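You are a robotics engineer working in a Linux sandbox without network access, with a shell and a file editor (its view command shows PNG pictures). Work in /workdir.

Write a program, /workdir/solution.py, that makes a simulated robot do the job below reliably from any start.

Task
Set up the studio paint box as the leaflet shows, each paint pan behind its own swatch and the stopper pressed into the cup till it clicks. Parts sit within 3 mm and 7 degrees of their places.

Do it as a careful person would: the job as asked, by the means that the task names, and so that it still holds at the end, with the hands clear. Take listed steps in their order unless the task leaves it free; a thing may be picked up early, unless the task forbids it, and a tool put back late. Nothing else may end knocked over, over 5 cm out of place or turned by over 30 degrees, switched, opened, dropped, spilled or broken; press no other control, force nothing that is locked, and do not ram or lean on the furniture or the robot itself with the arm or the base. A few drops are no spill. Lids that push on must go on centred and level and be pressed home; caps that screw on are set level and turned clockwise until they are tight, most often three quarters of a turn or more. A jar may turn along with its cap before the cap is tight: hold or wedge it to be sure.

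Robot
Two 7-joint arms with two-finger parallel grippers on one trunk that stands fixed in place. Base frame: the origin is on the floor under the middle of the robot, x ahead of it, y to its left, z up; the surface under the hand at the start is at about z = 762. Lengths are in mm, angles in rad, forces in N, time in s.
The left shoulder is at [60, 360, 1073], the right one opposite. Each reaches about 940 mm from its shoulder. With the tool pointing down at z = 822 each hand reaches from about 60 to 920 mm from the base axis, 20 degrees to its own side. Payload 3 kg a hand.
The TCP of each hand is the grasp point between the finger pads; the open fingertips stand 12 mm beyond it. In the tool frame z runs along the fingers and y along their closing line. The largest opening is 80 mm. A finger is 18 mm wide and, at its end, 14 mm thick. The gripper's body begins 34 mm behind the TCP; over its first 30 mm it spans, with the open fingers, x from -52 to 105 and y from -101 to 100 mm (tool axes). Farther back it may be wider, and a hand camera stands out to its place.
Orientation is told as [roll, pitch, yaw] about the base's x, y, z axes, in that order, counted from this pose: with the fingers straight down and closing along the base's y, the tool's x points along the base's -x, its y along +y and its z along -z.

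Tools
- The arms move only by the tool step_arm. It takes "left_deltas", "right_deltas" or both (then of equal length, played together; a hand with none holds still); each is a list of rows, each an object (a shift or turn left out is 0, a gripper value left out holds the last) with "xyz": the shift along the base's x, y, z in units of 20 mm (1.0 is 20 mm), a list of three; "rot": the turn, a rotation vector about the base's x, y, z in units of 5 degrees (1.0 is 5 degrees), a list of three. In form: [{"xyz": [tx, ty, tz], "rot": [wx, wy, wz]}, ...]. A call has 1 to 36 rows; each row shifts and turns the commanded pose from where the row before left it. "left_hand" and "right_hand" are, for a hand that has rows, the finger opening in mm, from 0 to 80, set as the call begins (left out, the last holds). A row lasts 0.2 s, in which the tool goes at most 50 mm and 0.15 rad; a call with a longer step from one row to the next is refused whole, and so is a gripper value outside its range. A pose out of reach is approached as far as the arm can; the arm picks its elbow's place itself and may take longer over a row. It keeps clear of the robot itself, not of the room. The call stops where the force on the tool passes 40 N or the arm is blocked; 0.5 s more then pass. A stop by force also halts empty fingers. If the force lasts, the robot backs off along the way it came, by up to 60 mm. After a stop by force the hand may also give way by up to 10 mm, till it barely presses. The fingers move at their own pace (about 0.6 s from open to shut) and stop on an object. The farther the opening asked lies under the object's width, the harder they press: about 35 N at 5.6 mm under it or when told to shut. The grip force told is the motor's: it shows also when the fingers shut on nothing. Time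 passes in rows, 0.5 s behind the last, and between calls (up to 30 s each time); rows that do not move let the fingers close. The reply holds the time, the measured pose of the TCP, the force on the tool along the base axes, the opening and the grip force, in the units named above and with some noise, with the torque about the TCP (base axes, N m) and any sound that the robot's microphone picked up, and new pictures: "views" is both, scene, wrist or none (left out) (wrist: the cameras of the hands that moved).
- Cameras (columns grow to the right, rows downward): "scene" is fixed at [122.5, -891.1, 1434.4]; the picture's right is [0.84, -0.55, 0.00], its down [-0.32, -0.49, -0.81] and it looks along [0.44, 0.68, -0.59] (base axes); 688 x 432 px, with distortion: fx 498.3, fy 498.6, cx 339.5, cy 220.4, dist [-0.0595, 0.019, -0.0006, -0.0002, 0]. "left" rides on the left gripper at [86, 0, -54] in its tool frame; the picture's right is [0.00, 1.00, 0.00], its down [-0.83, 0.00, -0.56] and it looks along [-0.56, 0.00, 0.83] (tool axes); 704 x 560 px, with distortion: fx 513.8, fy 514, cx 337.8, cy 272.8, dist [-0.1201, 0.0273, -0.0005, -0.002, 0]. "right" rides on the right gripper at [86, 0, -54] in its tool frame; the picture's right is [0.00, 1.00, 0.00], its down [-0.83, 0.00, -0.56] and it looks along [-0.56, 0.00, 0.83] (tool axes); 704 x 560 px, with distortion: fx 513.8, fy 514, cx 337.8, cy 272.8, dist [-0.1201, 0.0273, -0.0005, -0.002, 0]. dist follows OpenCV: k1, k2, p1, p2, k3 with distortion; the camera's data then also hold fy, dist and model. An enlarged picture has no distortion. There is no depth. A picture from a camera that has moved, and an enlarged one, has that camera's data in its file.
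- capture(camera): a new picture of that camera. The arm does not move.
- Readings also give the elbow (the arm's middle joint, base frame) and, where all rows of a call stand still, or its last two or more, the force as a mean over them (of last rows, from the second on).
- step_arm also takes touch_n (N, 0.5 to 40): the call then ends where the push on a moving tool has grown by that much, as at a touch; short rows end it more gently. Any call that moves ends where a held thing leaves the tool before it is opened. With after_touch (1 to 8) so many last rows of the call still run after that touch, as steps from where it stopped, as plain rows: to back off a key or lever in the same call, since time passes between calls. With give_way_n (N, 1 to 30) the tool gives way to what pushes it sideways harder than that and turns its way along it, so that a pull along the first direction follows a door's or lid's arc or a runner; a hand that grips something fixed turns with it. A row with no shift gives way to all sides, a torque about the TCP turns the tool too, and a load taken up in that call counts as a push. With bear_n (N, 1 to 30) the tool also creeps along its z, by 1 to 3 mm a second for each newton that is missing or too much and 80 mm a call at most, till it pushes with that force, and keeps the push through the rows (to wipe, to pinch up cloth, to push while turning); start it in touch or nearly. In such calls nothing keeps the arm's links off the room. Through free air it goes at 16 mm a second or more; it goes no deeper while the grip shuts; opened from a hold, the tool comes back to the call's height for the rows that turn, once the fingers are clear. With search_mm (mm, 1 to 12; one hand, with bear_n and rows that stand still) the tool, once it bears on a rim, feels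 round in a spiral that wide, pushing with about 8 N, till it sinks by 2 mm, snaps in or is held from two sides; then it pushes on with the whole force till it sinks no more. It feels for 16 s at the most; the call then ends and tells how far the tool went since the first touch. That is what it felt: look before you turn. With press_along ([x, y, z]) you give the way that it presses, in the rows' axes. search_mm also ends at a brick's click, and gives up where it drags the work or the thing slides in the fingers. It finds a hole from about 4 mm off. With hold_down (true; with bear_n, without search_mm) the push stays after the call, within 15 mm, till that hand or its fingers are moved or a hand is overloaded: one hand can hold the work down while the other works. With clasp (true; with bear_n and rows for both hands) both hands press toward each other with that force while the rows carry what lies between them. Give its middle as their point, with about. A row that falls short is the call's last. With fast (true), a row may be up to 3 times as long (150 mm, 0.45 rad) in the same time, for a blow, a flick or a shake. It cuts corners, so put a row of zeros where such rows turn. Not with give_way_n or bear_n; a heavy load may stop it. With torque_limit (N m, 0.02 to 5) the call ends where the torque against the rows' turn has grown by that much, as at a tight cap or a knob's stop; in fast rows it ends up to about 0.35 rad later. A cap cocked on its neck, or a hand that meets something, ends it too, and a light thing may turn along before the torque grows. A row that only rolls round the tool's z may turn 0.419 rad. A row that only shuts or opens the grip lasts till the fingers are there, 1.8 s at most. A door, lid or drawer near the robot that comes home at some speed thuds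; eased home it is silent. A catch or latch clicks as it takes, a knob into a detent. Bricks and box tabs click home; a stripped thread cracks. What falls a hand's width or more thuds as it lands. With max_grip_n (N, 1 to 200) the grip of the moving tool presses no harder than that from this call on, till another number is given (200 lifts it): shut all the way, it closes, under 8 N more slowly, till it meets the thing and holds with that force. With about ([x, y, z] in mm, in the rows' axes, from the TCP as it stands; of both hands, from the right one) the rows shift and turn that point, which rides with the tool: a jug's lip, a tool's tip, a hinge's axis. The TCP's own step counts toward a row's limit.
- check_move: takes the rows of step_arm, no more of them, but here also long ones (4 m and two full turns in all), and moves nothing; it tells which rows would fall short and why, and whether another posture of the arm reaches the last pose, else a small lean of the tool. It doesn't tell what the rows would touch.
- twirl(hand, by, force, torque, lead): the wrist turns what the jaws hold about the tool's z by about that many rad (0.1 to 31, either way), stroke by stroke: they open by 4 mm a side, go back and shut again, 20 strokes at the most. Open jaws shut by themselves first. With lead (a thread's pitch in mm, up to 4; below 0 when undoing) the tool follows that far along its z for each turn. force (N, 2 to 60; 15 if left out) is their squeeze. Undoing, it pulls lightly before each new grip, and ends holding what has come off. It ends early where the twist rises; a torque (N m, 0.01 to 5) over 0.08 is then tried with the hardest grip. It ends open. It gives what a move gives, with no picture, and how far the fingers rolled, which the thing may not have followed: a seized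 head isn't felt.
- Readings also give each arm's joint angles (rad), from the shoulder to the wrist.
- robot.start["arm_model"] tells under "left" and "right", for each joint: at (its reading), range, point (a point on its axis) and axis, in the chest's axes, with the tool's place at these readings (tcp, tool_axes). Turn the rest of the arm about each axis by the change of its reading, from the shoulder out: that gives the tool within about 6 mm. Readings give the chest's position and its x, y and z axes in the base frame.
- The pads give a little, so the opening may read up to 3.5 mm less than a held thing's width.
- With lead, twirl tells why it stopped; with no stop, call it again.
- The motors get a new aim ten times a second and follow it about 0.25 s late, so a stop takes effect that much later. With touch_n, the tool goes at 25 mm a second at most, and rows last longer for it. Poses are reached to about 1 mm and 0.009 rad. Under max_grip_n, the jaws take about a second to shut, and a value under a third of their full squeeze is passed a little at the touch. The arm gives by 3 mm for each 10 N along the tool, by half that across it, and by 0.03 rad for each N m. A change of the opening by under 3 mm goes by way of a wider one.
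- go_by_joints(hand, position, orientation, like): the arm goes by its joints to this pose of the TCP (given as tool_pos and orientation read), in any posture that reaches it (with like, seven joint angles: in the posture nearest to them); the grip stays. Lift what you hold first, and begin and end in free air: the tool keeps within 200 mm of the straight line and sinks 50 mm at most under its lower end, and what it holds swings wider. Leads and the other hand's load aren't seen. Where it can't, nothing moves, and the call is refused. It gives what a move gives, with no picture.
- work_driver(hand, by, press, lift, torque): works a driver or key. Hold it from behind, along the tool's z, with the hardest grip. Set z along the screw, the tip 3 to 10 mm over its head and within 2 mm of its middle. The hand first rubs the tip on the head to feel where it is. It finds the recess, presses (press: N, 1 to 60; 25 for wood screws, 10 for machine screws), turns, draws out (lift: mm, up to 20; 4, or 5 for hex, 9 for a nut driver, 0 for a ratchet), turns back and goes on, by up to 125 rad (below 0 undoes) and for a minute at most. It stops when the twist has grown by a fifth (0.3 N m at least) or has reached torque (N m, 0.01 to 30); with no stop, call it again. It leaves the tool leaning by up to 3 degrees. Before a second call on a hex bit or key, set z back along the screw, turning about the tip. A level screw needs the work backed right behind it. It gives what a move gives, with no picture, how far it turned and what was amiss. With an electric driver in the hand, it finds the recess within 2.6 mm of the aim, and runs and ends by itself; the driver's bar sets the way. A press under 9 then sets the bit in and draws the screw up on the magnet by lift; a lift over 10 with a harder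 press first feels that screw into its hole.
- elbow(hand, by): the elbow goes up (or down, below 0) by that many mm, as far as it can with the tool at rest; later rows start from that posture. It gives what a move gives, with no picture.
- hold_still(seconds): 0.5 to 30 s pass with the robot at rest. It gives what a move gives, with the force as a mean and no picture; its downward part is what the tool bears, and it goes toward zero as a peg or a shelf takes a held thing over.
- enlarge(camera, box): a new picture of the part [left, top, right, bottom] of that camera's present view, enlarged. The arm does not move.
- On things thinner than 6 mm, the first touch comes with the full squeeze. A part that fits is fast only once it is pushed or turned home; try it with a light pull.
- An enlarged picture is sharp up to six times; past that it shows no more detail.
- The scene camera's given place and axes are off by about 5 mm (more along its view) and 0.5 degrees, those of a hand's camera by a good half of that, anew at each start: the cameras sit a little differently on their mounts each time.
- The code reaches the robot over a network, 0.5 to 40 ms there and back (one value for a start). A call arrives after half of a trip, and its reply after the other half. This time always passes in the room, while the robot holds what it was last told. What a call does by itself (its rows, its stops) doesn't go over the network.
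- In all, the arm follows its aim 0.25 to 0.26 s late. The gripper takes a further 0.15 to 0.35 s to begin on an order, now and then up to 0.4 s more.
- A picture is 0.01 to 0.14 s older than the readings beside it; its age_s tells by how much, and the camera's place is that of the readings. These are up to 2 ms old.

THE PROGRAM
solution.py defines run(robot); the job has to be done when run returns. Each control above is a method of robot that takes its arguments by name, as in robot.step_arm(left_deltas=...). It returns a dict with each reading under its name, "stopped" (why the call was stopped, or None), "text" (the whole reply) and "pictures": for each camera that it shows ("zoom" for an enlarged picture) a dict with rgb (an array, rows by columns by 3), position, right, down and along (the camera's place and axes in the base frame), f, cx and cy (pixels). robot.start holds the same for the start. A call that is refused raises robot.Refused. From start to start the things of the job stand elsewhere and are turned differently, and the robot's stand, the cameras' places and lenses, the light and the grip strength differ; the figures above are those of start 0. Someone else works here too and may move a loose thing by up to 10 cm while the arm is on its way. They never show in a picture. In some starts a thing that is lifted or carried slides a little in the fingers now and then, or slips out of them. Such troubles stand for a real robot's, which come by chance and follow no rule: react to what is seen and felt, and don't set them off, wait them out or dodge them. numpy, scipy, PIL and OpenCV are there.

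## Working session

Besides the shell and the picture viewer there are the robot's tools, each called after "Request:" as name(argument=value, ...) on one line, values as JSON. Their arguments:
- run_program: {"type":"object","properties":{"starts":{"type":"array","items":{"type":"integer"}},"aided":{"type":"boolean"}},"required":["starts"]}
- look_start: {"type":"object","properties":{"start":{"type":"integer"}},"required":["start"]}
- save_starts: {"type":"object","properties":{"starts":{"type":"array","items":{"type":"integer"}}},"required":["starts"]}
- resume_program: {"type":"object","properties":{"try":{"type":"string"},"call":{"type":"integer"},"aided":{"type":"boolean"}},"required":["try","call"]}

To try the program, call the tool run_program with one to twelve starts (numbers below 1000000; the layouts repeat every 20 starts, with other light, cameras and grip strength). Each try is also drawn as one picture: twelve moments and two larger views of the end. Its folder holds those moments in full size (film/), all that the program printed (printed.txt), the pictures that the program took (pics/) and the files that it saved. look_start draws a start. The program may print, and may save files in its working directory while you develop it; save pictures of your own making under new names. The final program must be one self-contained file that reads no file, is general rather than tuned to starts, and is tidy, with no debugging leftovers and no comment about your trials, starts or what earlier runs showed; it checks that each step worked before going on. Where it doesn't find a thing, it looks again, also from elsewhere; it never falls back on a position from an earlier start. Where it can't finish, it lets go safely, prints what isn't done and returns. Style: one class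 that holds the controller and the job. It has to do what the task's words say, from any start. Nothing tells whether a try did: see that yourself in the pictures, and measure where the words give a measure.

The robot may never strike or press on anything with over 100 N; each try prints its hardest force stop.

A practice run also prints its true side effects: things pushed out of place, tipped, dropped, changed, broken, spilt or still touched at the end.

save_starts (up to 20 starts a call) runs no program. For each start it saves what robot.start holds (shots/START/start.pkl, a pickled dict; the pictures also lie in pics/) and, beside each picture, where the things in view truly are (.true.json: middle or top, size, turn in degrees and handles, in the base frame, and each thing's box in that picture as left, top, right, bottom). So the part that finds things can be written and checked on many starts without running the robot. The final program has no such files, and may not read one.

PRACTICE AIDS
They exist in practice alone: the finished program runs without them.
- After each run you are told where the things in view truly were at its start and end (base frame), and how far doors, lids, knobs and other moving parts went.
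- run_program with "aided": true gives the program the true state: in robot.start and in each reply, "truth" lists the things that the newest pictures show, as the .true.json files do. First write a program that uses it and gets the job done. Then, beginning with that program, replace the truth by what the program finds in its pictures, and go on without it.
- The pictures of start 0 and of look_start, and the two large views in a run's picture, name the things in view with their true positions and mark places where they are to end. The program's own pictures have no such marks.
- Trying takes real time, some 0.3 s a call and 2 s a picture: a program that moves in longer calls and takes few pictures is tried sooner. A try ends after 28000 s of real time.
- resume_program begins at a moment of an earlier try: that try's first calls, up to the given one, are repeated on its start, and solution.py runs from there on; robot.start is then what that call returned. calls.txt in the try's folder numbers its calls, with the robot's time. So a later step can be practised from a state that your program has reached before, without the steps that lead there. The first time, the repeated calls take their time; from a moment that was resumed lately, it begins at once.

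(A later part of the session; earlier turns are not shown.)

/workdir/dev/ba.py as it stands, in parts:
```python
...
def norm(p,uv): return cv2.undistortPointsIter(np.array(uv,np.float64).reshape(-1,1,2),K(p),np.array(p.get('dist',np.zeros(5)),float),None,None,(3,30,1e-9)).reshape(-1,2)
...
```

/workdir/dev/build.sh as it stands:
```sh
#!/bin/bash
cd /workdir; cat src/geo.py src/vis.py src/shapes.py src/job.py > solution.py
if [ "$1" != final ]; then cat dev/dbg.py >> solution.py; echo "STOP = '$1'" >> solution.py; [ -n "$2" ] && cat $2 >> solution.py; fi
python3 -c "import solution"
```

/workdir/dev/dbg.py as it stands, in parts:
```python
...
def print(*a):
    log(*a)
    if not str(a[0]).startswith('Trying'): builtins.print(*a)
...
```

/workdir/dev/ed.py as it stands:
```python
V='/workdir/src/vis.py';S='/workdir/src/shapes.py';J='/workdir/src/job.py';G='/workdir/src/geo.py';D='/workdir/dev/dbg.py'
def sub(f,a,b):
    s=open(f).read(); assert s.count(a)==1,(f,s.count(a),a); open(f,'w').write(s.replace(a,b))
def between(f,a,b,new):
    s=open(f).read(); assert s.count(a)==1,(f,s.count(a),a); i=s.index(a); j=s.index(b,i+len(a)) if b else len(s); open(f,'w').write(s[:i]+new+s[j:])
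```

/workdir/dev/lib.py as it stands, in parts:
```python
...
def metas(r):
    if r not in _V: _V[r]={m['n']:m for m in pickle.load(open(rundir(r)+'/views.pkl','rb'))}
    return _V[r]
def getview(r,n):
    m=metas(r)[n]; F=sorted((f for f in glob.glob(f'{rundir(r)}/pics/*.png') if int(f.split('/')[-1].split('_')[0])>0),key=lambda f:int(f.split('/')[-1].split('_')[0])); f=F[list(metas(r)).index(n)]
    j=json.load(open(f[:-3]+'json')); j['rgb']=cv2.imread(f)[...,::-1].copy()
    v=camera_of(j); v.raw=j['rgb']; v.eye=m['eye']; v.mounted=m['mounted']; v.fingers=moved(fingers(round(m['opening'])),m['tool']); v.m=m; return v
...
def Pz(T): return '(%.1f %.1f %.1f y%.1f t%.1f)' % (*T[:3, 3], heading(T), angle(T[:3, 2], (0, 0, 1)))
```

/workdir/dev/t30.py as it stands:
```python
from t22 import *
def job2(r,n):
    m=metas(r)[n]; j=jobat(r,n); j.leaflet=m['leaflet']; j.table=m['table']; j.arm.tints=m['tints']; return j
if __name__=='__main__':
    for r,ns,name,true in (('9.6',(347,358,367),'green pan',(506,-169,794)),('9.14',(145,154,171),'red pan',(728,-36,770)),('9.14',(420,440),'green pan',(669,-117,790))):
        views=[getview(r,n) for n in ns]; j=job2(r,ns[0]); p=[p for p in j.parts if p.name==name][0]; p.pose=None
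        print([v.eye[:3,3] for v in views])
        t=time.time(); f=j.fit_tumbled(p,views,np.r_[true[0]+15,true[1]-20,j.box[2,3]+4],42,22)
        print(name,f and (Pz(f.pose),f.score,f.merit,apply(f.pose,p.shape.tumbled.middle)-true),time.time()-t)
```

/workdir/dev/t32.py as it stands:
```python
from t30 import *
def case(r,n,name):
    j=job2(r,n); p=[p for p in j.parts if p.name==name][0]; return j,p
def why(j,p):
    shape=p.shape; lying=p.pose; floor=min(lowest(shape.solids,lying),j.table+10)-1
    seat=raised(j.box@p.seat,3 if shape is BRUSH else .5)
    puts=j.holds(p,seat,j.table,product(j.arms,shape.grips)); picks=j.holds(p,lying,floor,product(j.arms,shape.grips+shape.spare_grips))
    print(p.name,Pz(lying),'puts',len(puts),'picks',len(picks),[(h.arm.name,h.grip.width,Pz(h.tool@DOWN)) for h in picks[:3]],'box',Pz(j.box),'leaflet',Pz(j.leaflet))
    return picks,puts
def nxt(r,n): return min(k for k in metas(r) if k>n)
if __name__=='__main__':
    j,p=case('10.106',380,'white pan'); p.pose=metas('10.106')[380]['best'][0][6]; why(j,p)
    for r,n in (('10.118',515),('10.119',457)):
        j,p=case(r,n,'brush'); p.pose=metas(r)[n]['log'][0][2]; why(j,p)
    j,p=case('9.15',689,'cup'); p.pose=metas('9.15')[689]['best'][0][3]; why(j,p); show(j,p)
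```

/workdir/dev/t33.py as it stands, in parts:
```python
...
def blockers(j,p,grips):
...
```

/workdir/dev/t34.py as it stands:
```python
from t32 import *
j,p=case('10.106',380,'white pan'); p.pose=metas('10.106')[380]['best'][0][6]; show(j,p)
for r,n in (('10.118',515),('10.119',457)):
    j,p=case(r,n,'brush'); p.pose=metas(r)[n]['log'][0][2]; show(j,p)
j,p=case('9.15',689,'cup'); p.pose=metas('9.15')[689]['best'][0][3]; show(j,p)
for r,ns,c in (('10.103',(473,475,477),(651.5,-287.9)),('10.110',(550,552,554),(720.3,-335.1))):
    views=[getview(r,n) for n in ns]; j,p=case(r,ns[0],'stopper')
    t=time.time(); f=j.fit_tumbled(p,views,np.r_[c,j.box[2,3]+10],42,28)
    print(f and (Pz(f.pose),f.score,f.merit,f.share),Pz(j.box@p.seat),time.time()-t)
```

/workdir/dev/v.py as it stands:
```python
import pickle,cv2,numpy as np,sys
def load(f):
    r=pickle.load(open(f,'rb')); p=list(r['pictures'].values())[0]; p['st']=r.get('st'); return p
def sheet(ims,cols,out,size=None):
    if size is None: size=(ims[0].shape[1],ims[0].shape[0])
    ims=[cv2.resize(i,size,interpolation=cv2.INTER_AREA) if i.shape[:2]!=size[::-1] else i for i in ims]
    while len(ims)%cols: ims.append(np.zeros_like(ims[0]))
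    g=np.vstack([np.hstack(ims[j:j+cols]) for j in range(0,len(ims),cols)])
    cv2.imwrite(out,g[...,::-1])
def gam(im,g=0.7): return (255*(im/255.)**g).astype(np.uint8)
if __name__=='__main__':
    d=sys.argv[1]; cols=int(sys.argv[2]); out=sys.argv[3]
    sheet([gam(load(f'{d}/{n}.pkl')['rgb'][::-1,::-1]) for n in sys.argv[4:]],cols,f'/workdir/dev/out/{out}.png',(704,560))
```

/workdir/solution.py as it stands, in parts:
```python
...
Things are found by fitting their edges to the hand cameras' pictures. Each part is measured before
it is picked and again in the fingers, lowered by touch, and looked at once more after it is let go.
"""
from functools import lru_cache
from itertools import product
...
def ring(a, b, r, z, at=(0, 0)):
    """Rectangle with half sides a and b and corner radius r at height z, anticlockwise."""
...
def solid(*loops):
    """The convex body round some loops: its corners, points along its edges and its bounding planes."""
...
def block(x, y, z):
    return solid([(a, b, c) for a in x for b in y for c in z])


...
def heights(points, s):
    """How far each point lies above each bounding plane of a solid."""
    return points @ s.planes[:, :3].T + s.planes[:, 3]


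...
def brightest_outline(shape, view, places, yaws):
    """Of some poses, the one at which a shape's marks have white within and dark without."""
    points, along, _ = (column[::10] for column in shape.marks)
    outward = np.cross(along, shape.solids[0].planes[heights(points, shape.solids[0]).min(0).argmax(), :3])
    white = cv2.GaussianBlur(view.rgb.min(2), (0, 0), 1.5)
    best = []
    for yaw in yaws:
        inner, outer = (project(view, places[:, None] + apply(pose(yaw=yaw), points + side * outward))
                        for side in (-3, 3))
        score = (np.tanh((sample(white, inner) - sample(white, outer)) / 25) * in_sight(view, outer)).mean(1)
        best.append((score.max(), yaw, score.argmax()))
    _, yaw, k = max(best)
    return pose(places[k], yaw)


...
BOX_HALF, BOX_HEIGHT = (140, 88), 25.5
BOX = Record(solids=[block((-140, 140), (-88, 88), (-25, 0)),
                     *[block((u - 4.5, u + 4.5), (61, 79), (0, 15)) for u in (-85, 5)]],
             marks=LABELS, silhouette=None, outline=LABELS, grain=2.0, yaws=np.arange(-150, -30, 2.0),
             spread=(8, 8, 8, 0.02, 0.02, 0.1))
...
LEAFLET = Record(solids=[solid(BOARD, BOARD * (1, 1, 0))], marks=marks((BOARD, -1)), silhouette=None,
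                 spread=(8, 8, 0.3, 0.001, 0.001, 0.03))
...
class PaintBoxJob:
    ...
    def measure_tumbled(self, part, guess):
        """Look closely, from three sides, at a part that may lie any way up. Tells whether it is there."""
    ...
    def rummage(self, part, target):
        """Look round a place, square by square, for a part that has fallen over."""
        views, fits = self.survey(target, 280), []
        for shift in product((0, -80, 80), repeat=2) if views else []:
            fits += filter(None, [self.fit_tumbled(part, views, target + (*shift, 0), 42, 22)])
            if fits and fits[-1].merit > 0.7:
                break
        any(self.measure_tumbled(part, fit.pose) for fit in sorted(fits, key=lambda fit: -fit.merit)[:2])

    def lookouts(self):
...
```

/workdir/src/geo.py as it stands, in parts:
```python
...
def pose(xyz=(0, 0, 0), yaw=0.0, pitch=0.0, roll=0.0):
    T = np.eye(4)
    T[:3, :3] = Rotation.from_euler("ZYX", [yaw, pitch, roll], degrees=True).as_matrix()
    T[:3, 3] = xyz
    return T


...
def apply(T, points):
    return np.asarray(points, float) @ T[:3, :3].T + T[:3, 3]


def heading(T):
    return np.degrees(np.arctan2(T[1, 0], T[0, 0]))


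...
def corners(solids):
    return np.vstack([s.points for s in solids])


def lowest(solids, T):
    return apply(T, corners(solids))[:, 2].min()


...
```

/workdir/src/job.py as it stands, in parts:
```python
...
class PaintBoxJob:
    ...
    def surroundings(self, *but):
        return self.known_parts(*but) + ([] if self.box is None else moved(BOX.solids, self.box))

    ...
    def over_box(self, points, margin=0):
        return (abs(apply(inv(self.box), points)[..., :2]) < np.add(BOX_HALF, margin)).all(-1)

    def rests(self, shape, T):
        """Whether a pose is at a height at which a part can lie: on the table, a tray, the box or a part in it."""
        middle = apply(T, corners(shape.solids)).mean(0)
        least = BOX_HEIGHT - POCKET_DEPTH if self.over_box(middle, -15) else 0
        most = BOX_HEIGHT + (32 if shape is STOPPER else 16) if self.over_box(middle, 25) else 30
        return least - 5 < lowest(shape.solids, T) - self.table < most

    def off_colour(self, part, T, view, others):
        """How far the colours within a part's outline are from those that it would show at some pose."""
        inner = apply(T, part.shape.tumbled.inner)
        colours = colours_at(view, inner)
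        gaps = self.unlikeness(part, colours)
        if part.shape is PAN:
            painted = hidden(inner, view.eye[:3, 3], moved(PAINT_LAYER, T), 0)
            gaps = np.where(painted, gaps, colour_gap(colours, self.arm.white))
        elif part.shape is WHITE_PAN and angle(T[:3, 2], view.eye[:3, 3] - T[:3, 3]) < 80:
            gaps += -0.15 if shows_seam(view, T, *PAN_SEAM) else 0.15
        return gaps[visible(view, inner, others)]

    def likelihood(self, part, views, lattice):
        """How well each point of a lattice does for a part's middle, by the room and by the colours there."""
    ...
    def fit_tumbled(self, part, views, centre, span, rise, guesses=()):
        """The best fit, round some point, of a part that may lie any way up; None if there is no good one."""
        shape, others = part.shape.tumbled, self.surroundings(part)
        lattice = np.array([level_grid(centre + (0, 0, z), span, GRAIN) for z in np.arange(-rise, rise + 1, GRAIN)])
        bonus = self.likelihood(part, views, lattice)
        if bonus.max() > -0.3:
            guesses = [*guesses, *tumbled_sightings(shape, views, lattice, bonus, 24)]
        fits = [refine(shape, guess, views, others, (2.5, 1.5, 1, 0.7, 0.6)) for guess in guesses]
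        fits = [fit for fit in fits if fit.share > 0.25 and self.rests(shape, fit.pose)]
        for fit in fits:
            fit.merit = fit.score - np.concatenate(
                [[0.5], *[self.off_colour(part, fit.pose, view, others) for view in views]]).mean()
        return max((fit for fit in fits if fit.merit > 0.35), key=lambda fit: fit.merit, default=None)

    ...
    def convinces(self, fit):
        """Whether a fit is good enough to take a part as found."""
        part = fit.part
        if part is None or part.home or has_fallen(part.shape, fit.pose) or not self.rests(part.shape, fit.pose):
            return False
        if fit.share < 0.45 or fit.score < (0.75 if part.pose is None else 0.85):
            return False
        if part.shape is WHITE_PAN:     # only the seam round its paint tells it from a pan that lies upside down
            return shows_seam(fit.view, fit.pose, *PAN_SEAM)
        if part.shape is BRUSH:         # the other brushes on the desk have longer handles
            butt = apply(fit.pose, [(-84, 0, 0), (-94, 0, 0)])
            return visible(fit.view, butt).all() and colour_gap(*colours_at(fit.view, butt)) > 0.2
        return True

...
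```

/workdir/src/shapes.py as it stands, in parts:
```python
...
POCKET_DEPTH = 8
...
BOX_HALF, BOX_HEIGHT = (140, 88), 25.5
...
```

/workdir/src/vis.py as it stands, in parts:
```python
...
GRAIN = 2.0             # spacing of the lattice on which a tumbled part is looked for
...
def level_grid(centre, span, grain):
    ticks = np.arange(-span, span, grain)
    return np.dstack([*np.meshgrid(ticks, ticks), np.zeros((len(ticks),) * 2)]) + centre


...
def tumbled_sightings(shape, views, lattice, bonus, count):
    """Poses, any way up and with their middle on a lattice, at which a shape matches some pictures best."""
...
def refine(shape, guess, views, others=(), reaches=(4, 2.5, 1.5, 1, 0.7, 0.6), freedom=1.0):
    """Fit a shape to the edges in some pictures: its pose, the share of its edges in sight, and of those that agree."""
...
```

```bash
cd /workdir/dev; cat drop.py; cat dbg.py; cat sh.py; cat sec.sh
```

```text
# practice only: lets parts go on the way, to exercise the recovery
ROUGH = 0.4
SHARE = {'white pan': 0.4, 'dish': 0.6, 'cup': 0.7, 'stopper': 0.7, 'brush': 0.9}
PANS = 0.22
Base = Dev
class Dev(Base):
    def __init__(s, robot):
        super().__init__(robot); s.rng = np.random.default_rng(int(abs(sum(robot.start['right_tool_pos']) * 1000) + time.time()) % 2**31); s.dropped = set(); s.rummaged = 0
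    def check_box(s, part, turn):
        if part.name in s.dropped or s.rng.random() > SHARE.get(part.name, PANS):
            s.dropped.add(part.name); return super().check_box(part, turn)
        s.dropped.add(part.name)
        goal = s.aloft(part, s.box @ part.seat @ turn, 20)
        poses = [s.tool] + s.path([goal], 30)
        k = int(s.rng.integers(len(poses) // 2, len(poses))); rough = s.rng.random() < ROUGH and part.shape is not BRUSH
        here = poses[k]; d = (poses[min(k + 1, len(poses) - 1)][:3, 3] - here[:3, 3])
        if part.shape is BRUSH: d[0] = 0
        if rough:
            tilted = raised(here, s.rng.uniform(10, 30)) @ pose(pitch=s.rng.uniform(30, 45))
            if s.strain(s.arm, tilted) < np.inf and apart(moved(s.hand_solids(80), tilted), s.obstacles(s.table, part), 10): here = tilted
            else: here = raised(here, 25)
        s.travel(here)
        s.load = None; s.say('DROP', part.name, 'rough' if rough else 'plain', P(part.pose), d)
        s.step([{'xyz': (d / 20).tolist()}] * 2, min(80, part.width + 25))
        part.pose = s.tool @ part.hold
        s.lose(part, 'was dropped')
    def rummage(s, part, target):
        s.rummaged += 1
        if s.rummaged > 2: raise Mishap('dev: not found')
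        super().rummage(part, target)
    def find_again(s, part):
        s.rummaged = 0
        try: super().find_again(part)
        except Mishap as e:
            if 'dev' not in str(e): raise
    def aim(s, *a, **k):
        return super().aim(*a, **k)


# ================= development wrapper =================
import time, pickle, traceback, builtins
np.set_printoptions(suppress=True, linewidth=200, precision=1)
LOG = open('log.txt', 'w', buffering=1)
def log(*a): builtins.print(*a, file=LOG)
def print(*a):
    log(*a)
    if not str(a[0]).startswith('Trying'): builtins.print(*a)
_refine = refine
NAMES = {id(v): k for k, v in dict(BOX=BOX, LEAFLET=LEAFLET, PAN=PAN, WHITE_PAN=WHITE_PAN, DISH=DISH, CUP=CUP, STOPPER=STOPPER, BRUSH=BRUSH).items()}
NAMES.update({id(s.tumbled): NAMES[id(s)] + '.tumbled' for s in SHAPES if s.tumbled})
def P(T): return '(%.1f %.1f %.1f y%.1f t%.1f)' % (*T[:3, 3], heading(T), angle(T[:3, 2], (0, 0, 1)))
def refine(shape, guess, views, *a, **k):
    f = _refine(shape, guess, views, *a, **k); view = views[-1]
    if hasattr(view, 'log'): view.log.append((NAMES[id(shape)], guess, f.pose, f.score, f.share))
    return f
class Counter:
    def __init__(s, robot): s._r = robot; s.n = 0; s.truth = []; s.start = robot.start; s.Refused = robot.Refused
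    def __getattr__(s, k):
        f = getattr(s._r, k)
        def g(**kw):
            s.n += 1
            r = f(**kw)
            if r.get('truth'): s.truth = r['truth']
            return r
        return g
class Dev(PaintBoxJob):
    def __init__(s, robot):
        s.ul = []; s.views = []; s.t0 = time.time(); super().__init__(Counter(robot))
    def say(s, *a): log('[%d t%.0f r%.0f]' % (s.robot.n, s.reply['time'], time.time() - s.t0), *a)
    def step(s, rows, opening=None, **o):
        try: return super().step(rows, opening, **o)
        finally:
            r = s.reply; extra = r.get('heard') or ''
            if (r['stopped'] and 'as much as was asked' not in r['stopped']) or extra or 'bear_n' in o:
                s.say('   step:', (r['stopped'] or '')[:70], extra, P(s.tool @ DOWN), r[s.arm.name + '_contact_force'], s.opening)
    def picture(s, of=None):
        v = super().picture(of); v.log = []; s.last = v
        v.meta = dict(n=s.robot.n, arm=s.arm.name, zoom=of is not None, eye=v.eye, mounted=v.mounted, tool=s.tool, opening=s.opening, log=v.log, box=s.box, drift=s.arm.drift, white=s.arm.white,
                      parts={p.name: p.pose for p in s.parts}, tints=dict(s.arm.tints), leaflet=s.leaflet, table=s.table, best=[])
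        s.views.append(v.meta)
        return v
    def best(s):
        l = max(s.last.log, key=lambda l: l[3], default=None)
        return 'none' if l is None else 'fit %s s%.2f v%.2f n%d moved %s' % (P(l[2]), l[3], l[4], len(s.last.log), gap(l[1], l[2])[:3])
    def see_box(s, v):
        b = s.box; ok = super().see_box(v); s.say('  box', s.arm.name, ok, s.best()); return ok
    def find_leaflet(s):
        try: super().find_leaflet()
        finally: s.say('leaflet', s.best())
    def calibrate(s):
        super().calibrate(); s.say('calibrated', s.arm.name, s.arm.fix[:3, 3].round(2).tolist(), gap(pose(), s.arm.fix)[3:] * 1e3, P(s.box), 'white', s.arm.white)
    def unlikeness(s, part, colours, brightness=0.3):
        u = super().unlikeness(part, colours, brightness); s.ul.append((round(float(np.mean(u)), 2), part.name.split()[0])); return u
    def recognise(s, shape, guess, others):
        s.ul = []; f = super().recognise(shape, guess, others); v = s.last
        s.say('  see', NAMES[id(shape)], f.part and f.part.name, P(f.pose), 's%.2f/%.2f v%.2f' % (v.log[0][3], v.log[1][3], v.log[0][4]), gap(guess, f.pose)[:3], sorted(s.ul)[:2]); return f
    def fit_tumbled(s, part, views, centre, span, rise, *a):
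        view = views[-1]; t = time.process_time()
        k = len(view.log); f = super().fit_tumbled(part, views, centre, span, rise, *a)
        view.meta['best'].append((part.name, [v.meta['n'] for v in views], centre, span, rise, a, f and f.pose, s.truth(part)))
        s.say('  tumbled', part.name, 'pics', *[v.meta['n'] for v in views], centre[:2], span, f and '%s s%.2f m%.2f v%.2f' % (P(f.pose), f.score, f.merit, f.share), 'top %.2f' % max([l[3] for l in view.log[k:]], default=0), s.true(part, f), '%.0fs' % (time.process_time() - t)); return f
    def truth(s, part):
        things = s.robot.truth['things'] if isinstance(s.robot.truth, dict) else s.robot.truth
        t = [t for t in things if part.name.split()[0] in t['name'] and ('pan' in t['name']) == ('pan' in part.name) and not (part.name == 'cup' and 'stopper' in t['name'])]
        return t[0] if t else None
    def joints(s): return np.round(s.reply[s.arm.name + '_joint angles'], 2).tolist()
    def park(s):
        j = s.joints(); c = s.contorted(); super().park()
        if c: s.say('  UNWIND', s.arm.name, j, s.joints(), s.reply['stopped'], P(s.tool @ DOWN))
    def true(s, part, f):
        t = s.truth(part)
        if not t: return ''
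        return 'TRUE %s t%s %s' % (t['centre'], t.get('tilt'), '' if f is None else apply(f.pose, part.shape.tumbled.middle) - t['centre'])
    def measure_in_fingers(s, part):
        h = part.hold
        try: super().measure_in_fingers(part)
        finally: s.say('  in fingers', s.best(), 'slid', apply(part.hold @ inv(h), (0, 0, 8)) - (0, 0, 8), np.degrees(gap(h, part.hold)[3:]), 'w', s.opening)
    def scan(s, view):
        s.say('scan', s.arm.name, P(s.tool @ DOWN)); super().scan(view); s.say('  missing', [p.name for p in s.parts if p.pose is None])
    def plan(s, part, *a, **k):
        t = time.time(); p = super().plan(part, *a, **k)
        s.say('  plan', part.name, None if p is None else '%s w%d open %d/%d cost %.1f pick %s put %s %s' % (p.pick.arm.name, p.pick.grip.width, p.pick.opening, p.put.opening, p.cost, P(p.pick.tool @ DOWN), P(p.put.tool @ DOWN), 'RELAY t%.0f' % tilt(p.spot) if p.spot is not None else ''), '%.1fs' % (time.time() - t)); return p
    def set_fingers(s, opening):
        f = s.reply[s.arm.name + '_contact_force']; super().set_fingers(opening)
        if opening == 0: s.say('  shut', s.opening, P(s.tool @ DOWN), f[2], s.reply[s.arm.name + '_contact_force'][2], s.arm.name, s.joints())
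    def lower(s, part, T):
        r = super().lower(part, T); s.say('  lowered', part.name, 'short %.1f' % r, gap(T, part.pose)[:2], s.reply['stopped'] is not None, s.reply[s.arm.name + '_contact_force']); return r
    def let_go(s, opening):
        if tilt(s.tool @ DOWN) > 20: s.say('  let go', P(s.load.pose), P(s.tool @ DOWN), s.reply[s.arm.name + '_joint angles'])
        super().let_go(opening)
    def settle(s, goal, within):
        n = s.robot.n
        try: super().settle(goal, within)
        finally:
            e = gap(s.tool, goal)
            if s.robot.n - n > 3: s.say('  settle', s.robot.n - n, e[:3], np.degrees(e[3:]))
    def sits_right(s, part):
        ok = super().sits_right(part); s.say('  SEAT', part.name, ok, apply(inv(s.box), part.pose[:3, 3]) - part.seat[:3, 3]); return ok
    def bring_home(s, part):
        s.say('==', part.name, s.arm.name, s.joints())
        if STOP == part.name: raise Mishap('dev stop')
        super().bring_home(part)
def run(robot):
    job = Dev(robot)
    try: job.run()
    except Exception: print(traceback.format_exc())
    job.say('end'); pickle.dump(job.views, open('views.pkl', 'wb'))
# sh.py cols run:n[:k] ...   k = index of logged fit, 'a' all over .5, '-' none; default best
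from lib import *
ims=[]
NM={p.name:[k for k in ('PAN','WHITE_PAN','DISH','CUP','STOPPER','BRUSH') if globals()[k] is p.shape][0] for p in parts_in_order()}
for a in sys.argv[2:]:
    r,n,*k=a.split(':'); v=getview(r,int(n)); L=v.m['log']
    L=[] if k in (['-'],['b']) or not L else [l for l in L if l[3]>.5] if k==['a'] else [L[int(k[0])]] if k else [max(L,key=lambda l:l[3])]
    if k==['b']: L=[(NM[n0]+'.tumbled',None,T,0) for n0,_,_,_,_,_,T,_ in v.m['best'] if T is not None]
    ims.append(draw(v,[(eval(l[0]),l[2],'%s %.2f'%(l[0][:3],l[3])) for l in L],title=a))
sheet(ims,int(sys.argv[1]),'/workdir/dev/out/a.png',(704,560))
#!/bin/bash
# sec.sh run_start pattern count [width]
f=$(ls -d /workdir/runs/$1*)/log.txt; n=$(grep -n "$2" $f | head -1 | cut -d: -f1); echo "######## $1 $2"
sed -n "$n,\$p" $f | grep -v -E "missing|scan |  box .* True" | head -$3 | sed -E 's/ t[0-9]+ r[0-9]+\]/]/; s/ +/ /g' | cut -c1-${4:-170}
```

```bash
cd /workdir/dev; bash sec.sh 010_start103 "DROP stopper" 24; bash sec.sh 010_start110 "DROP stopper" 16; python sh.py 3 10.103:473:- 10.103:475:- 10.103:477:- 10.110:550:- 10.110:552:- 10.110:554:-
```

```text
######## 010_start103 DROP stopper
[466] DROP stopper plain (651.5 -287.8 826.0 y45.4 t1.2) [0. 0. 0.]
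Trying again: the stopper was dropped
[477] tumbled stopper pics 473 475 477 [ 651.5 -287.9] 42 None top 0.25 10s
[477] tumbled stopper pics 473 475 477 [ 651.5 -367.9] 42 None top 0.16 10s
[477] tumbled stopper pics 473 475 477 [ 651.5 -207.9] 42 None top 0.00 0s
[477] tumbled stopper pics 473 475 477 [ 571.5 -287.9] 42 None top 0.00 0s
[477] tumbled stopper pics 473 475 477 [ 571.5 -367.9] 42 None top 0.00 0s
[477] tumbled stopper pics 473 475 477 [ 571.5 -207.9] 42 None top 0.00 0s
[477] tumbled stopper pics 473 475 477 [ 731.5 -287.9] 42 None top 0.00 0s
[477] tumbled stopper pics 473 475 477 [ 731.5 -367.9] 42 None top 0.37 10s
[477] tumbled stopper pics 473 475 477 [ 731.5 -207.9] 42 None top 0.00 0s
[487] tumbled stopper pics 483 485 487 [ 651.5 -117.9] 42 None top 0.00 0s
[487] tumbled stopper pics 483 485 487 [ 651.5 -197.9] 42 None top 0.00 0s
[487] tumbled stopper pics 483 485 487 [651.5 -37.9] 42 None top 0.00 0s
[487] tumbled stopper pics 483 485 487 [ 571.5 -117.9] 42 None top 0.37 10s
[487] tumbled stopper pics 483 485 487 [ 571.5 -197.9] 42 None top 0.00 0s
[487] tumbled stopper pics 483 485 487 [571.5 -37.9] 42 None top 0.37 10s
[487] tumbled stopper pics 483 485 487 [ 731.5 -117.9] 42 None top 0.00 0s
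[487] tumbled stopper pics 483 485 487 [ 731.5 -197.9] 42 None top 0.00 0s
[487] tumbled stopper pics 483 485 487 [731.5 -37.9] 42 None top 0.00 0s
[490] see STOPPER stopper (652.7 -285.9 807.1 y0.0 t0.0) s0.96/0.98 v0.50 [ -5.4 -10.4 19.3] [(0.12, 'stopper')]
[493] see STOPPER stopper (652.0 -284.5 806.8 y0.0 t0.0) s0.91/0.89 v0.49 [ -3.5 -17.4 19. ] [(0.13, 'stopper')]
Cannot go on: the stopper cannot be put in its place
Not done: stopper, brush
######## 010_start110 DROP stopper
[543] DROP stopper plain (720.3 -334.8 826.2 y41.2 t0.4) [0. 0. 0.]
Trying again: the stopper was dropped
[554] tumbled stopper pics 550 552 554 [ 720.3 -335.1] 42 None top 0.31 7s
[554] tumbled stopper pics 550 552 554 [ 720.3 -415.1] 42 None top 0.26 7s
[554] tumbled stopper pics 550 552 554 [ 720.3 -255.1] 42 None top 0.00 0s
[554] tumbled stopper pics 550 552 554 [ 640.3 -335.1] 42 None top 0.00 0s
[554] tumbled stopper pics 550 552 554 [ 640.3 -415.1] 42 None top 0.00 0s
[554] tumbled stopper pics 550 552 554 [ 640.3 -255.1] 42 None top 0.00 0s
[554] tumbled stopper pics 550 552 554 [ 800.3 -335.1] 42 None top 0.00 0s
[554] tumbled stopper pics 550 552 554 [ 800.3 -415.1] 42 None top 0.36 8s
[554] tumbled stopper pics 550 552 554 [ 800.3 -255.1] 42 None top 0.00 0s
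[564] tumbled stopper pics 560 562 564 [ 720.3 -165.1] 42 None top 0.00 0s
[564] tumbled stopper pics 560 562 564 [ 720.3 -245.1] 42 None top 0.00 0s
[564] tumbled stopper pics 560 562 564 [720.3 -85.1] 42 None top 0.40 8s
[564] tumbled stopper pics 560 562 564 [ 640.3 -165.1] 42 None top 0.37 8s
[564] tumbled stopper pics 560 562 564 [ 640.3 -245.1] 42 None top 0.00 0s
```

View /workdir/dev/out/a.png

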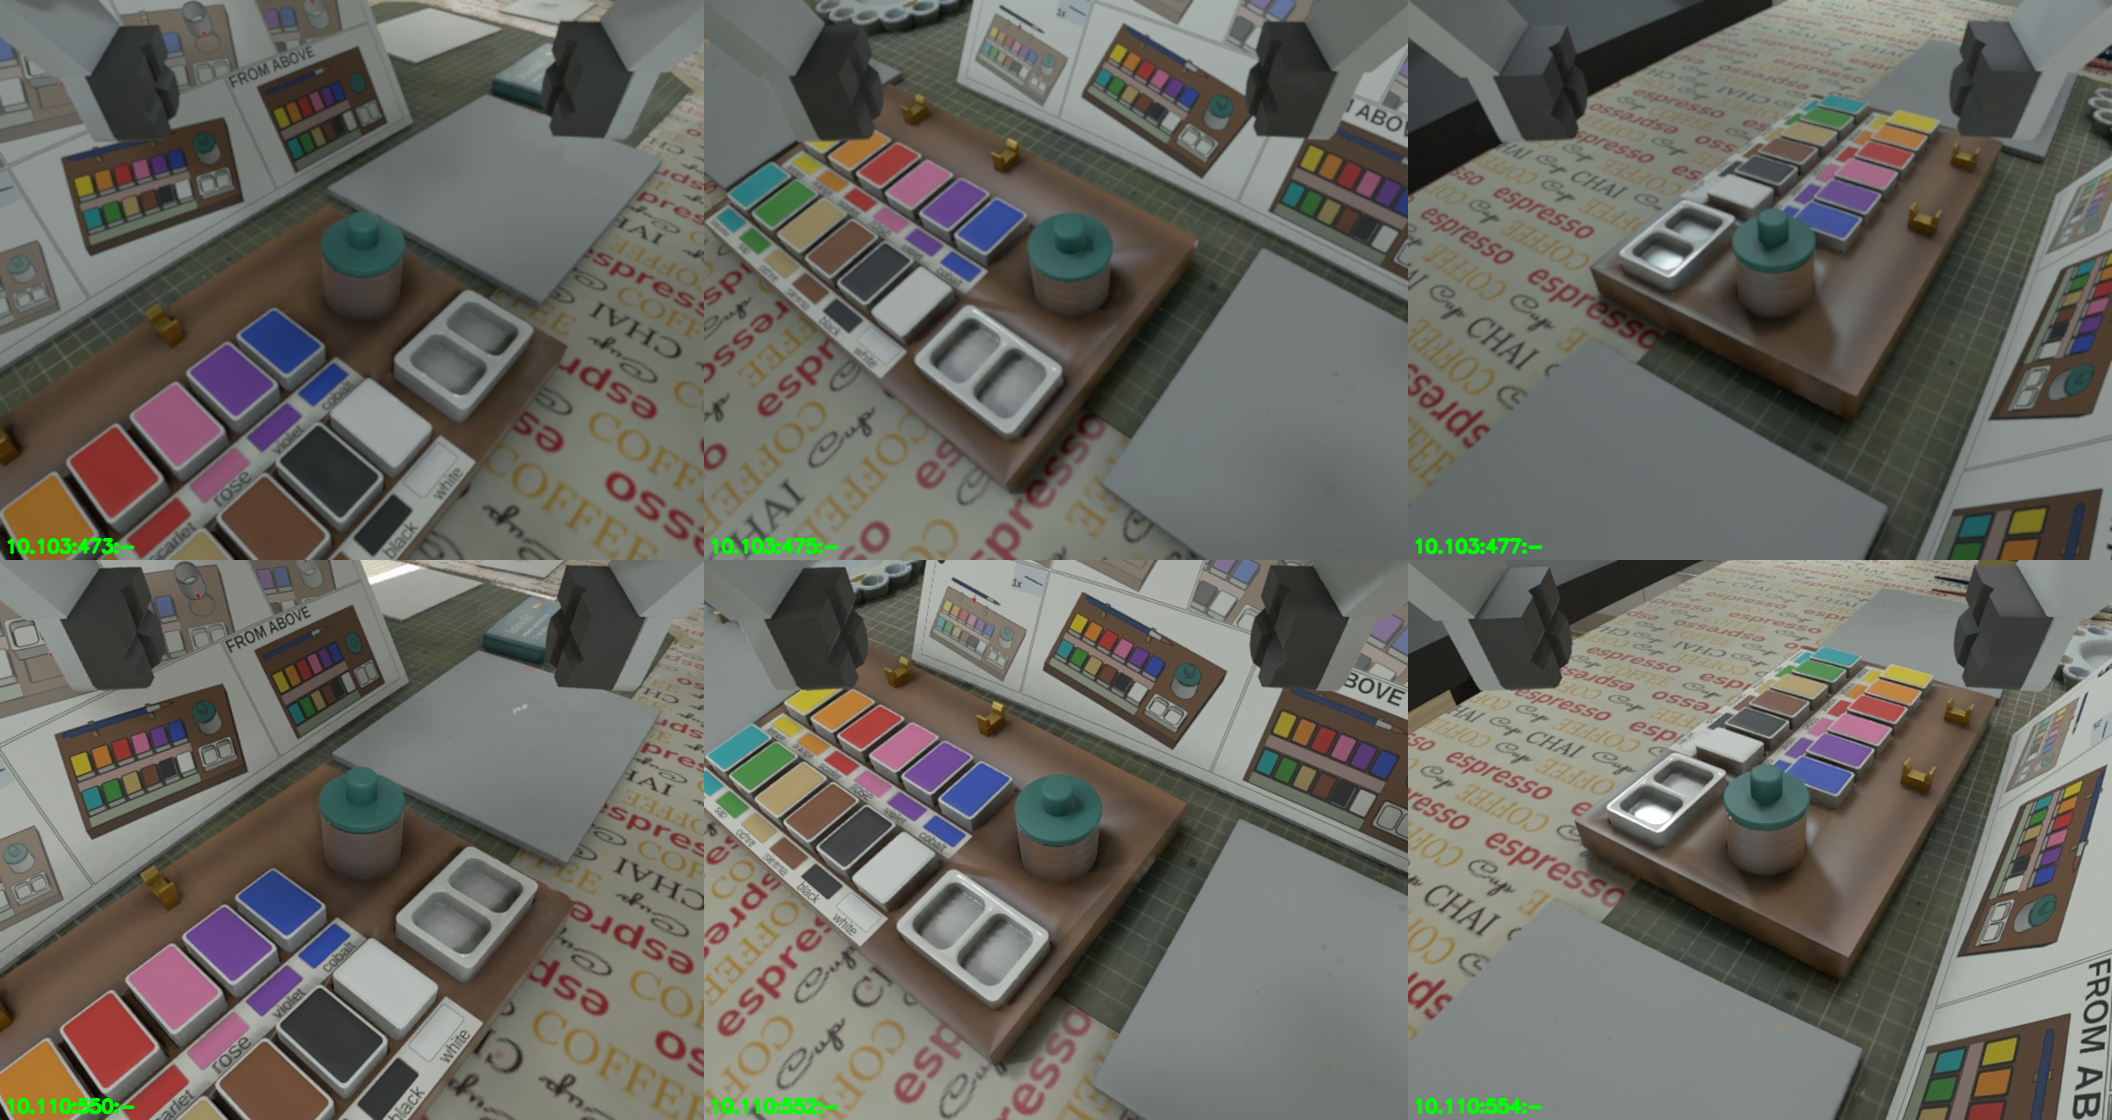

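```bash
cd /workdir/dev; cat lib.py | head -60; cat t22.py | head -30; cat > t35.py <<'E'
from t32 import *
for r,ns,c in (('10.103',(473,475,477),(651.5,-287.9)),('10.110',(550,552,554),(720.3,-335.1))):
    views=[getview(r,n) for n in ns]; j,p=case(r,ns[0],'stopper')
    shape=p.shape.tumbled; others=j.surroundings(p)
    print(shape.middle, Pz(j.cup.pose), j.box[2,3], j.table)
    f=refine(shape,j.box@p.seat,views,others,(2.5,1.5,1,.7,.6)); print(Pz(f.pose),f.score,f.share,j.rests(shape,f.pose),[j.off_colour(p,f.pose,v,others).mean() for v in views])
    centre=np.r_[c,j.box[2,3]+10]
    lattice = np.array([level_grid(centre + (0, 0, z), 42, GRAIN) for z in np.arange(-28, 28 + 1, GRAIN)])
    bonus=j.likelihood(p,views,lattice); print(bonus.max(), lattice.reshape(-1,3)[bonus.argmax()])
    for T in tumbled_sightings(shape,views,lattice,bonus,5):
        f=refine(shape,T,views,others,(2.5,1.5,1,.7,.6)); print(Pz(T),Pz(f.pose),f.score,f.share)
E
python t35.py
```

```text
import sys,time,json,pickle,glob; sys.path.insert(0,'/workdir/dev')
exec(''.join(open(f'/workdir/src/{n}.py').read() for n in ('geo','vis','shapes','job')))
from v import load,sheet,gam
np.set_printoptions(suppress=True,linewidth=200,precision=2)
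def rundir(r):
    a,_,b=str(r).partition('.'); return sorted(glob.glob(f'/workdir/runs/{int(a):03d}_start'+(b or '*')))[0]
_V={}
def metas(r):
    if r not in _V: _V[r]={m['n']:m for m in pickle.load(open(rundir(r)+'/views.pkl','rb'))}
    return _V[r]
def getview(r,n):
    m=metas(r)[n]; F=sorted((f for f in glob.glob(f'{rundir(r)}/pics/*.png') if int(f.split('/')[-1].split('_')[0])>0),key=lambda f:int(f.split('/')[-1].split('_')[0])); f=F[list(metas(r)).index(n)]
    j=json.load(open(f[:-3]+'json')); j['rgb']=cv2.imread(f)[...,::-1].copy()
    v=camera_of(j); v.raw=j['rgb']; v.eye=m['eye']; v.mounted=m['mounted']; v.fingers=moved(fingers(round(m['opening'])),m['tool']); v.m=m; return v
def around(v,but=None):
    m=v.m; S=[] if m['box'] is None else moved(BOX.solids,m['box'])
    for p in parts_in_order():
        if m['parts'][p.name] is not None and p.name!=but: S+=moved(p.shape.solids,m['parts'][p.name])
    return S
def draw(view,items,g=.7,title=''):
    im=np.ascontiguousarray(gam(view.raw,g)[::-1,::-1]); H,W=im.shape[:2]
    for it in items:
        shape,T=it[:2]
        P,_,c,_=model_edges(shape,T,view,[])
        if len(P)==0: continue
        uv=[W-1,H-1]-project(view,apply(T,P))
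        for (u,v),k in zip(uv,c): cv2.circle(im,(int(round(u*16)),int(round(v*16))),12,(255,0,0) if k<=0 else (255,255,0),-1,cv2.LINE_AA,4)
        if len(it)>2: cv2.putText(im,it[2],(max(0,int(uv[:,0].min())),max(12,int(uv[:,1].min())-2)),0,.45,(0,255,255),1,cv2.LINE_AA)
    cv2.putText(im,title,(5,H-8),0,.6,(0,255,0),2,cv2.LINE_AA)
    return im
def Pz(T): return '(%.1f %.1f %.1f y%.1f t%.1f)' % (*T[:3, 3], heading(T), angle(T[:3, 2], (0, 0, 1)))
from lib import *
class R:
    Refused=Exception
    start=pickle.load(open('/workdir/shots/3/start.pkl','rb'))
def jobat(r,n):
    j=PaintBoxJob(R); m=metas(r)[n]; j.box=m['box']; j.table=j.box[2,3]-BOX_HEIGHT
    for p in j.parts:
        p.pose=m['parts'].get(p.name); p.home=p.pose is not None and distance(p.pose,j.box@p.seat)<3
    j.leaflet={'8.3':pose((769.1,-278.3,762.9),-89.8),'8.14':pose((825.2,-283,759.5),-90.1)}.get(r,j.box@pose((85,125,-25)))
    j.arm=[a for a in j.arms if a.name==m['arm']][0]; j.arm.white=m['white']
    return j
def show(j,part,**k):
    t=time.time(); p=j.plan(part,**k)
    print(part.name,Pz(part.pose),None if p is None else '%s w%d open %d/%d cost %.1f pick %s put %s %s' % (p.pick.arm.name, p.pick.grip.width, p.pick.opening, p.put.opening, p.cost, Pz(p.pick.tool @ DOWN), Pz(p.put.tool @ DOWN), 'RELAY '+Pz(p.spot) if p.spot is not None else ''), '%.1fs' % (time.time() - t)); return p
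if __name__=='__main__':
    for r,n in (('8.3',304),('8.14',358),('8.5',449)):
        n=max(k for k in metas(r) if k<=n); j=jobat(r,n)
        for p in j.parts:
            if not p.home: show(j,p)
    j=jobat('8.16',234); g=j.parts[7]
    for T in (pose((512.7,-123.3,799.3),1.6,160.6),pose((420,-100,776.7),20,0,180),pose((420,-100,772.7),20,0,90),pose((420,-100,778.7),20,90,0),pose((512.7,-123.3,779.3),1.6,-20)):
        g.pose=T; show(j,g)
    for k,Ts in ((12,[pose((420,-100,777.7),20,0,180),pose((420,-100,780.7),20,0,90)]),(13,[pose((420,-100,797.7),20,0,180),pose((420,-100,780.7),20,0,90)]),(14,[pose((420,-100,782.7),20,0,136),pose((420,-100,784.5),20,0,180)])):
        for T in Ts: j.parts[k].pose=T; g.pose=None; show(j,j.parts[k])
        j.parts[k].pose=None
(0, 0, np.float64(11.111111111111112)) (653.4 -286.6 777.4 y45.1 t1.1) 784.4332535294194 759.3130500365788
(652.2 -287.0 809.2 y-90.3 t0.8) 0.8771593090211133 0.46322816199198763 False [np.float64(0.06257252030012242), np.float64(0.08261391718904357), np.float64(0.14854755244321344)]
-0.07319366105572164 [ 667.5  -291.9   818.43]
(656.0 -284.5 807.7 y-60.0 t15.0) (652.2 -287.0 809.2 y-57.2 t0.7) 0.8790786948176583 0.46322816199198763
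(651.5 -285.9 809.3 y165.0 t0.0) (652.2 -287.0 809.2 y167.7 t0.8) 0.8771593090211133 0.46322816199198763
(651.5 -285.9 809.3 y30.0 t0.0) (652.2 -287.0 809.2 y32.9 t0.8) 0.8790786948176583 0.46322816199198763
(656.3 -285.2 807.7 y-75.0 t15.0) (652.2 -287.0 809.2 y-73.6 t0.8) 0.8771593090211133 0.46322816199198763
(651.5 -285.9 809.3 y-60.0 t0.0) (652.2 -287.0 809.2 y-57.5 t0.8) 0.8790786948176583 0.46322816199198763
(0, 0, np.float64(11.111111111111112)) (719.7 -334.2 777.2 y41.5 t0.3) 785.3026209938962 759.8786381187338
(719.7 -334.0 809.1 y-90.0 t0.3) 0.8769230769230769 0.4623439886940212 False [np.float64(0.050900530643614224), np.float64(0.07483017749088675), np.float64(0.1753026876770273)]
-0.07151199805377523 [ 722.3 -319.1  819.3]
(720.3 -333.1 808.2 y-150.0 t0.0) (719.7 -334.0 809.1 y-150.6 t0.3) 0.8709055876685935 0.4614598153960548
(720.3 -333.1 808.2 y-60.0 t0.0) (719.7 -334.0 809.1 y-60.6 t0.3) 0.8728323699421965 0.4614598153960548
(720.3 -333.1 808.2 y165.0 t0.0) (719.7 -334.1 809.1 y164.4 t0.3) 0.8747591522157996 0.4614598153960548
(720.3 -333.1 808.2 y120.0 t0.0) (719.7 -334.0 809.1 y119.4 t0.3) 0.8728323699421965 0.4614598153960548
(720.3 -333.1 808.2 y75.0 t0.0) (719.7 -334.0 809.1 y74.4 t0.3) 0.8728323699421965 0.4614598153960548
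```

```bash
cd /workdir/dev; grep -n "rests" ../src/*.py dbg.py; cat > e45.py <<'E'
from ed import *
between(J,'''    def rests(self, shape, T):''','''    def off_colour(''','''    def rests(self, part, T):
        """Whether a pose is at a height at which a part can lie: on the table, a tray, the box or a part in it."""
        middle = apply(T, corners(part.shape.solids)).mean(0)
        least = BOX_HEIGHT - POCKET_DEPTH if self.over_box(middle, -15) else 0
        most = BOX_HEIGHT + (32 if part is self.stopper else 16) if self.over_box(middle, 25) else 30
        return least - 5 < lowest(part.shape.solids, T) - self.table < most

''')
sub(J,"self.rests(shape, fit.pose)","self.rests(part, fit.pose)")
sub(J,"self.rests(part.shape, fit.pose)","self.rests(part, fit.pose)")
E
python e45.py; python t34.py; cat t33.py
```

```text
../src/job.py:400:    def rests(self, shape, T):
../src/job.py:438:        fits = [fit for fit in fits if fit.share > 0.25 and self.rests(shape, fit.pose)]
../src/job.py:494:        if part is None or part.home or has_fallen(part.shape, fit.pose) or not self.rests(part.shape, fit.pose):
white pan (549.3 -146.7 804.6 y2.8 t87.8) right w17 open 29/29 cost 43.4 pick (552.0 -154.4 820.4 y3.4 t8.3) put (422.7 -239.6 788.5 y7.4 t33.2) RELAY (426.8 -239.8 771.1 y-0.2 t60.0) 6.5s
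brush (766.2 -119.9 766.5 y-91.3 t0.0) None 0.7s
brush (701.3 -26.1 790.2 y-99.6 t0.0) right w9 open 21/21 cost 11.9 pick (708.9 19.3 799.9 y80.4 t0.0) put (718.2 -50.4 812.9 y89.0 t1.2)  5.8s
cup (545.1 -343.5 781.1 y-90.3 t90.0) right w38 open 50/50 cost 39.6 pick (526.1 -343.5 796.8 y89.7 t0.6) put (408.3 -323.2 800.6 y57.9 t30.0) RELAY (415.6 -327.7 777.5 y-32.1 t60.0) 4.8s
('(652.2 -287.0 809.2 y150.2 t0.8)', np.float64(0.8829174664107485), np.float64(0.7843342314320834), np.float64(0.4632281619919876)) (652.8 -286.6 807.4 y-89.9 t1.1) 7.072572708129883
('(719.7 -334.1 809.1 y164.4 t0.3)', np.float64(0.8747591522157996), np.float64(0.7738519687142111), np.float64(0.4614598153960548)) (719.3 -334.3 807.7 y-93.7 t0.1) 8.003526210784912
from t32 import *
from collections import Counter
def blockers(j,p,grips):
    lying=p.pose; floor=min(lowest(p.shape.solids,lying),j.table+10)-1
    named=[(q.name,moved(q.shape.solids,q.pose)) for q in j.parts if q is not p and q.pose is not None]+[('box',moved(BOX.solids,j.box)),('leaflet',j.obstacles(floor,*j.parts)[4:]),('floor',j.obstacles(floor,*j.parts)[3:4])]
    C=Counter()
    for arm,g,t in product(j.arms,grips,p.shape.turns):
        tool=lying@t@g.pose
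        if tool[2,2]>-.6: continue
        if j.strain(arm,tool)==np.inf: C[arm.name,'strain']+=1; continue
        b=tuple(n for n,s in named if not all(apart(moved(j.hand_solids(g.width+5),backed(tool,by)),s,.7) for by in (0,15,30,50)))
        C[arm.name,g.width,round(tilt(tool@DOWN)/10)*10,b]+=1
    for k,v in sorted(C.items(),key=str)[:14]: print('  ',k,v)
if __name__=='__main__':
    j,p=case('10.106',380,'white pan'); p.pose=metas('10.106')[380]['best'][0][6]; blockers(j,p,p.shape.grips+p.shape.spare_grips)
    print();j,p=case('10.119',457,'brush'); p.pose=metas('10.119')[457]['log'][0][2]; blockers(j,p,p.shape.grips+p.shape.spare_grips)
    print();j,p=case('9.15',689,'cup'); p.pose=metas('9.15')[689]['best'][0][3]; blockers(j,p,p.shape.grips+p.shape.spare_grips)
```

```bash
cd /workdir/dev; cat > t36.py <<'E'
from t33 import *
j,p=case('10.118',515,'brush'); p.pose=metas('10.118')[515]['log'][0][2]
print(Pz(j.box),Pz(j.leaflet), apply(inv(j.box),p.pose[:3,3]), apply(inv(j.box),j.leaflet[:3,3]))
blockers(j,p,p.shape.grips+p.shape.spare_grips)
for r in ('10.103','10.114','10.118','10.119','10.112','10.106','10.110','10.109'):
    m=list(metas(r).values())[-1]; print(r,apply(inv(m['box']),m['leaflet'][:3,3]),heading(m['leaflet'])-heading(m['box']))
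E
python t36.py; python sh.py 2 10.118:515 10.118:512:- 2>&1 | tail -1; bash sec.sh 010_start118 "DROP brush" 12
```

```text
(639.8 -184.6 785.4 y-87.0 t1.3) (766.9 -282.2 762.6 y-90.2 t0.1) [-57.95 129.17 -21.84] [104.22 121.14 -25.43]
   ('left', 'strain') 1184
   ('left', 9, 10, ('yellow pan', 'leaflet', 'floor')) 4
   ('left', 9, 20, ('yellow pan', 'box', 'floor')) 6
   ('left', 9, 20, ('yellow pan', 'box', 'leaflet', 'floor')) 6
   ('left', 9, 20, ('yellow pan', 'orange pan', 'box', 'leaflet', 'floor')) 10
   ('left', 9, 20, ('yellow pan', 'orange pan', 'red pan', 'box', 'leaflet', 'floor')) 3
   ('left', 9, 40, ('box', 'floor')) 4
   ('left', 9, 40, ('floor',)) 26
   ('left', 9, 40, ('leaflet', 'floor')) 8
   ('left', 9, 40, ('yellow pan', 'box', 'leaflet', 'floor')) 20
   ('left', 9, 40, ('yellow pan', 'orange pan', 'box', 'leaflet', 'floor')) 18
   ('left', 9, 40, ('yellow pan', 'orange pan', 'red pan', 'box', 'leaflet', 'floor')) 11
   ('right', 'strain') 887
   ('right', 9, 0, ('box', 'leaflet', 'floor')) 1
10.103 [ 95.1  137.79 -25.84] -0.17057679528754477
10.114 [ 74.61 110.27 -22.17] 2.953265168440822
10.118 [104.22 121.14 -25.43] -3.2582121408845524
10.119 [ 95.8  126.53 -31.52] 0.7127058874775969
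10.112 [ 82.56 128.21 -27.54] -1.364769322812137
10.106 [ 88.72 109.31 -21.21] -1.1846445527654623
10.110 [ 86.87 118.04 -20.07] 3.704129752184656
10.109 [ 82.37 117.27 -26.43] 2.7170433125772746
KeyError: 512
######## 010_start118 DROP brush
[509] DROP brush plain (716.0 -85.4 819.5 y-87.5 t7.0) [ 0. -29. 0.2]
Trying again: the brush was dropped
[515] see BRUSH brush (766.2 -119.9 766.5 y-91.3 t0.0) s1.00/1.00 v1.00 [ 3.6 1. -9.1] [(0.14, 'brush')]
[515] plan brush None 0.8s
[515] plan brush None 0.8s
Trying again: the brush cannot be gripped where it lies
[518] see BRUSH brush (766.0 -120.1 766.1 y-91.3 t0.0) s1.00/1.00 v0.99 [ 4. 1.3 -9.4] [(0.12, 'brush')]
[518] plan brush None 0.7s
[518] plan brush None 0.8s
Trying again: the brush cannot be gripped where it lies
[521] see BRUSH brush (766.0 -120.0 766.3 y-91.3 t0.0) s1.00/1.00 v0.99 [ 4.2 1.6 -9.3] [(0.13, 'brush')]
[521] plan brush None 0.9s
```

```bash
cd /workdir/dev; cat > e46.py <<'E'
from ed import *
sub(V,'''    """Of some poses, the one at which a shape's marks have white within and dark without."""
    points, along, _ = (column[::10] for column in shape.marks)
    outward = np.cross(along, shape.solids[0].planes[heights(points, shape.solids[0]).min(0).argmax(), :3])
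''','''    """Of some poses, the one at which a shape's flat outline has white within and dark without."""
    points, along, _ = (column[::10] for column in shape.marks)
    normal = np.cross(points - points.mean(0), along).sum(0)
    outward = np.cross(along, normal / norm(normal))
''')
sub(J,'''        any(self.measure_tumbled(part, fit.pose) for fit in sorted(fits, key=lambda fit: -fit.merit)[:2])
''','''        for fit in sorted(fits, key=lambda fit: -fit.merit)[:2]:
            if self.measure_tumbled(part, fit.pose):
                break
''')
sub(S,'''BOX = Record(solids=[block((-140, 140), (-88, 88), (-25, 0)),
                     *[block((u - 4.5, u + 4.5), (61, 79), (0, 15)) for u in (-85, 5)]],
''','''CRADLES = [block((u - 4.5, u + 4.5), (61, 79), (0, 15)) for u in (-85, 5)]
BOX = Record(solids=[solid(ring(*BOX_HALF, 0, 0), ring(*BOX_HALF, 0, -BOX_HEIGHT)), *CRADLES],
''')
sub(G,'''it is picked and again in the fingers, lowered by touch, and looked at once more after it is let go.
''','''it is picked and again in the fingers, lowered by touch, and looked at once more after it is let go.
A part that has been moved or has slipped is searched for, and set upright if it has fallen over.
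''')
E
python e46.py; cat > t37.py <<'E'
from lib import *
points, along, _ = (column[::10] for column in LEAFLET.marks)
a=np.cross(along, LEAFLET.solids[0].planes[heights(points, LEAFLET.solids[0]).min(0).argmax(), :3])
normal = np.cross(points - points.mean(0), along).sum(0); b=np.cross(along, normal / norm(normal)); print(abs(a-b).max())
print(len(BOX.solids[0].points),len(BOX.solids[0].planes),len(BOX.solids[0].skin))
E
python t37.py; cd ..; bash dev/build.sh final; awk 'length>120' solution.py; bash dev/build.sh none; rm -f log.txt
```

```text
2.540378443893765e-05
8 6 690
                            for yaw, x, pitch, height in product((0, 180), range(-78, 35, 16), (0, -35, 35), (-3.7, -2))])
```

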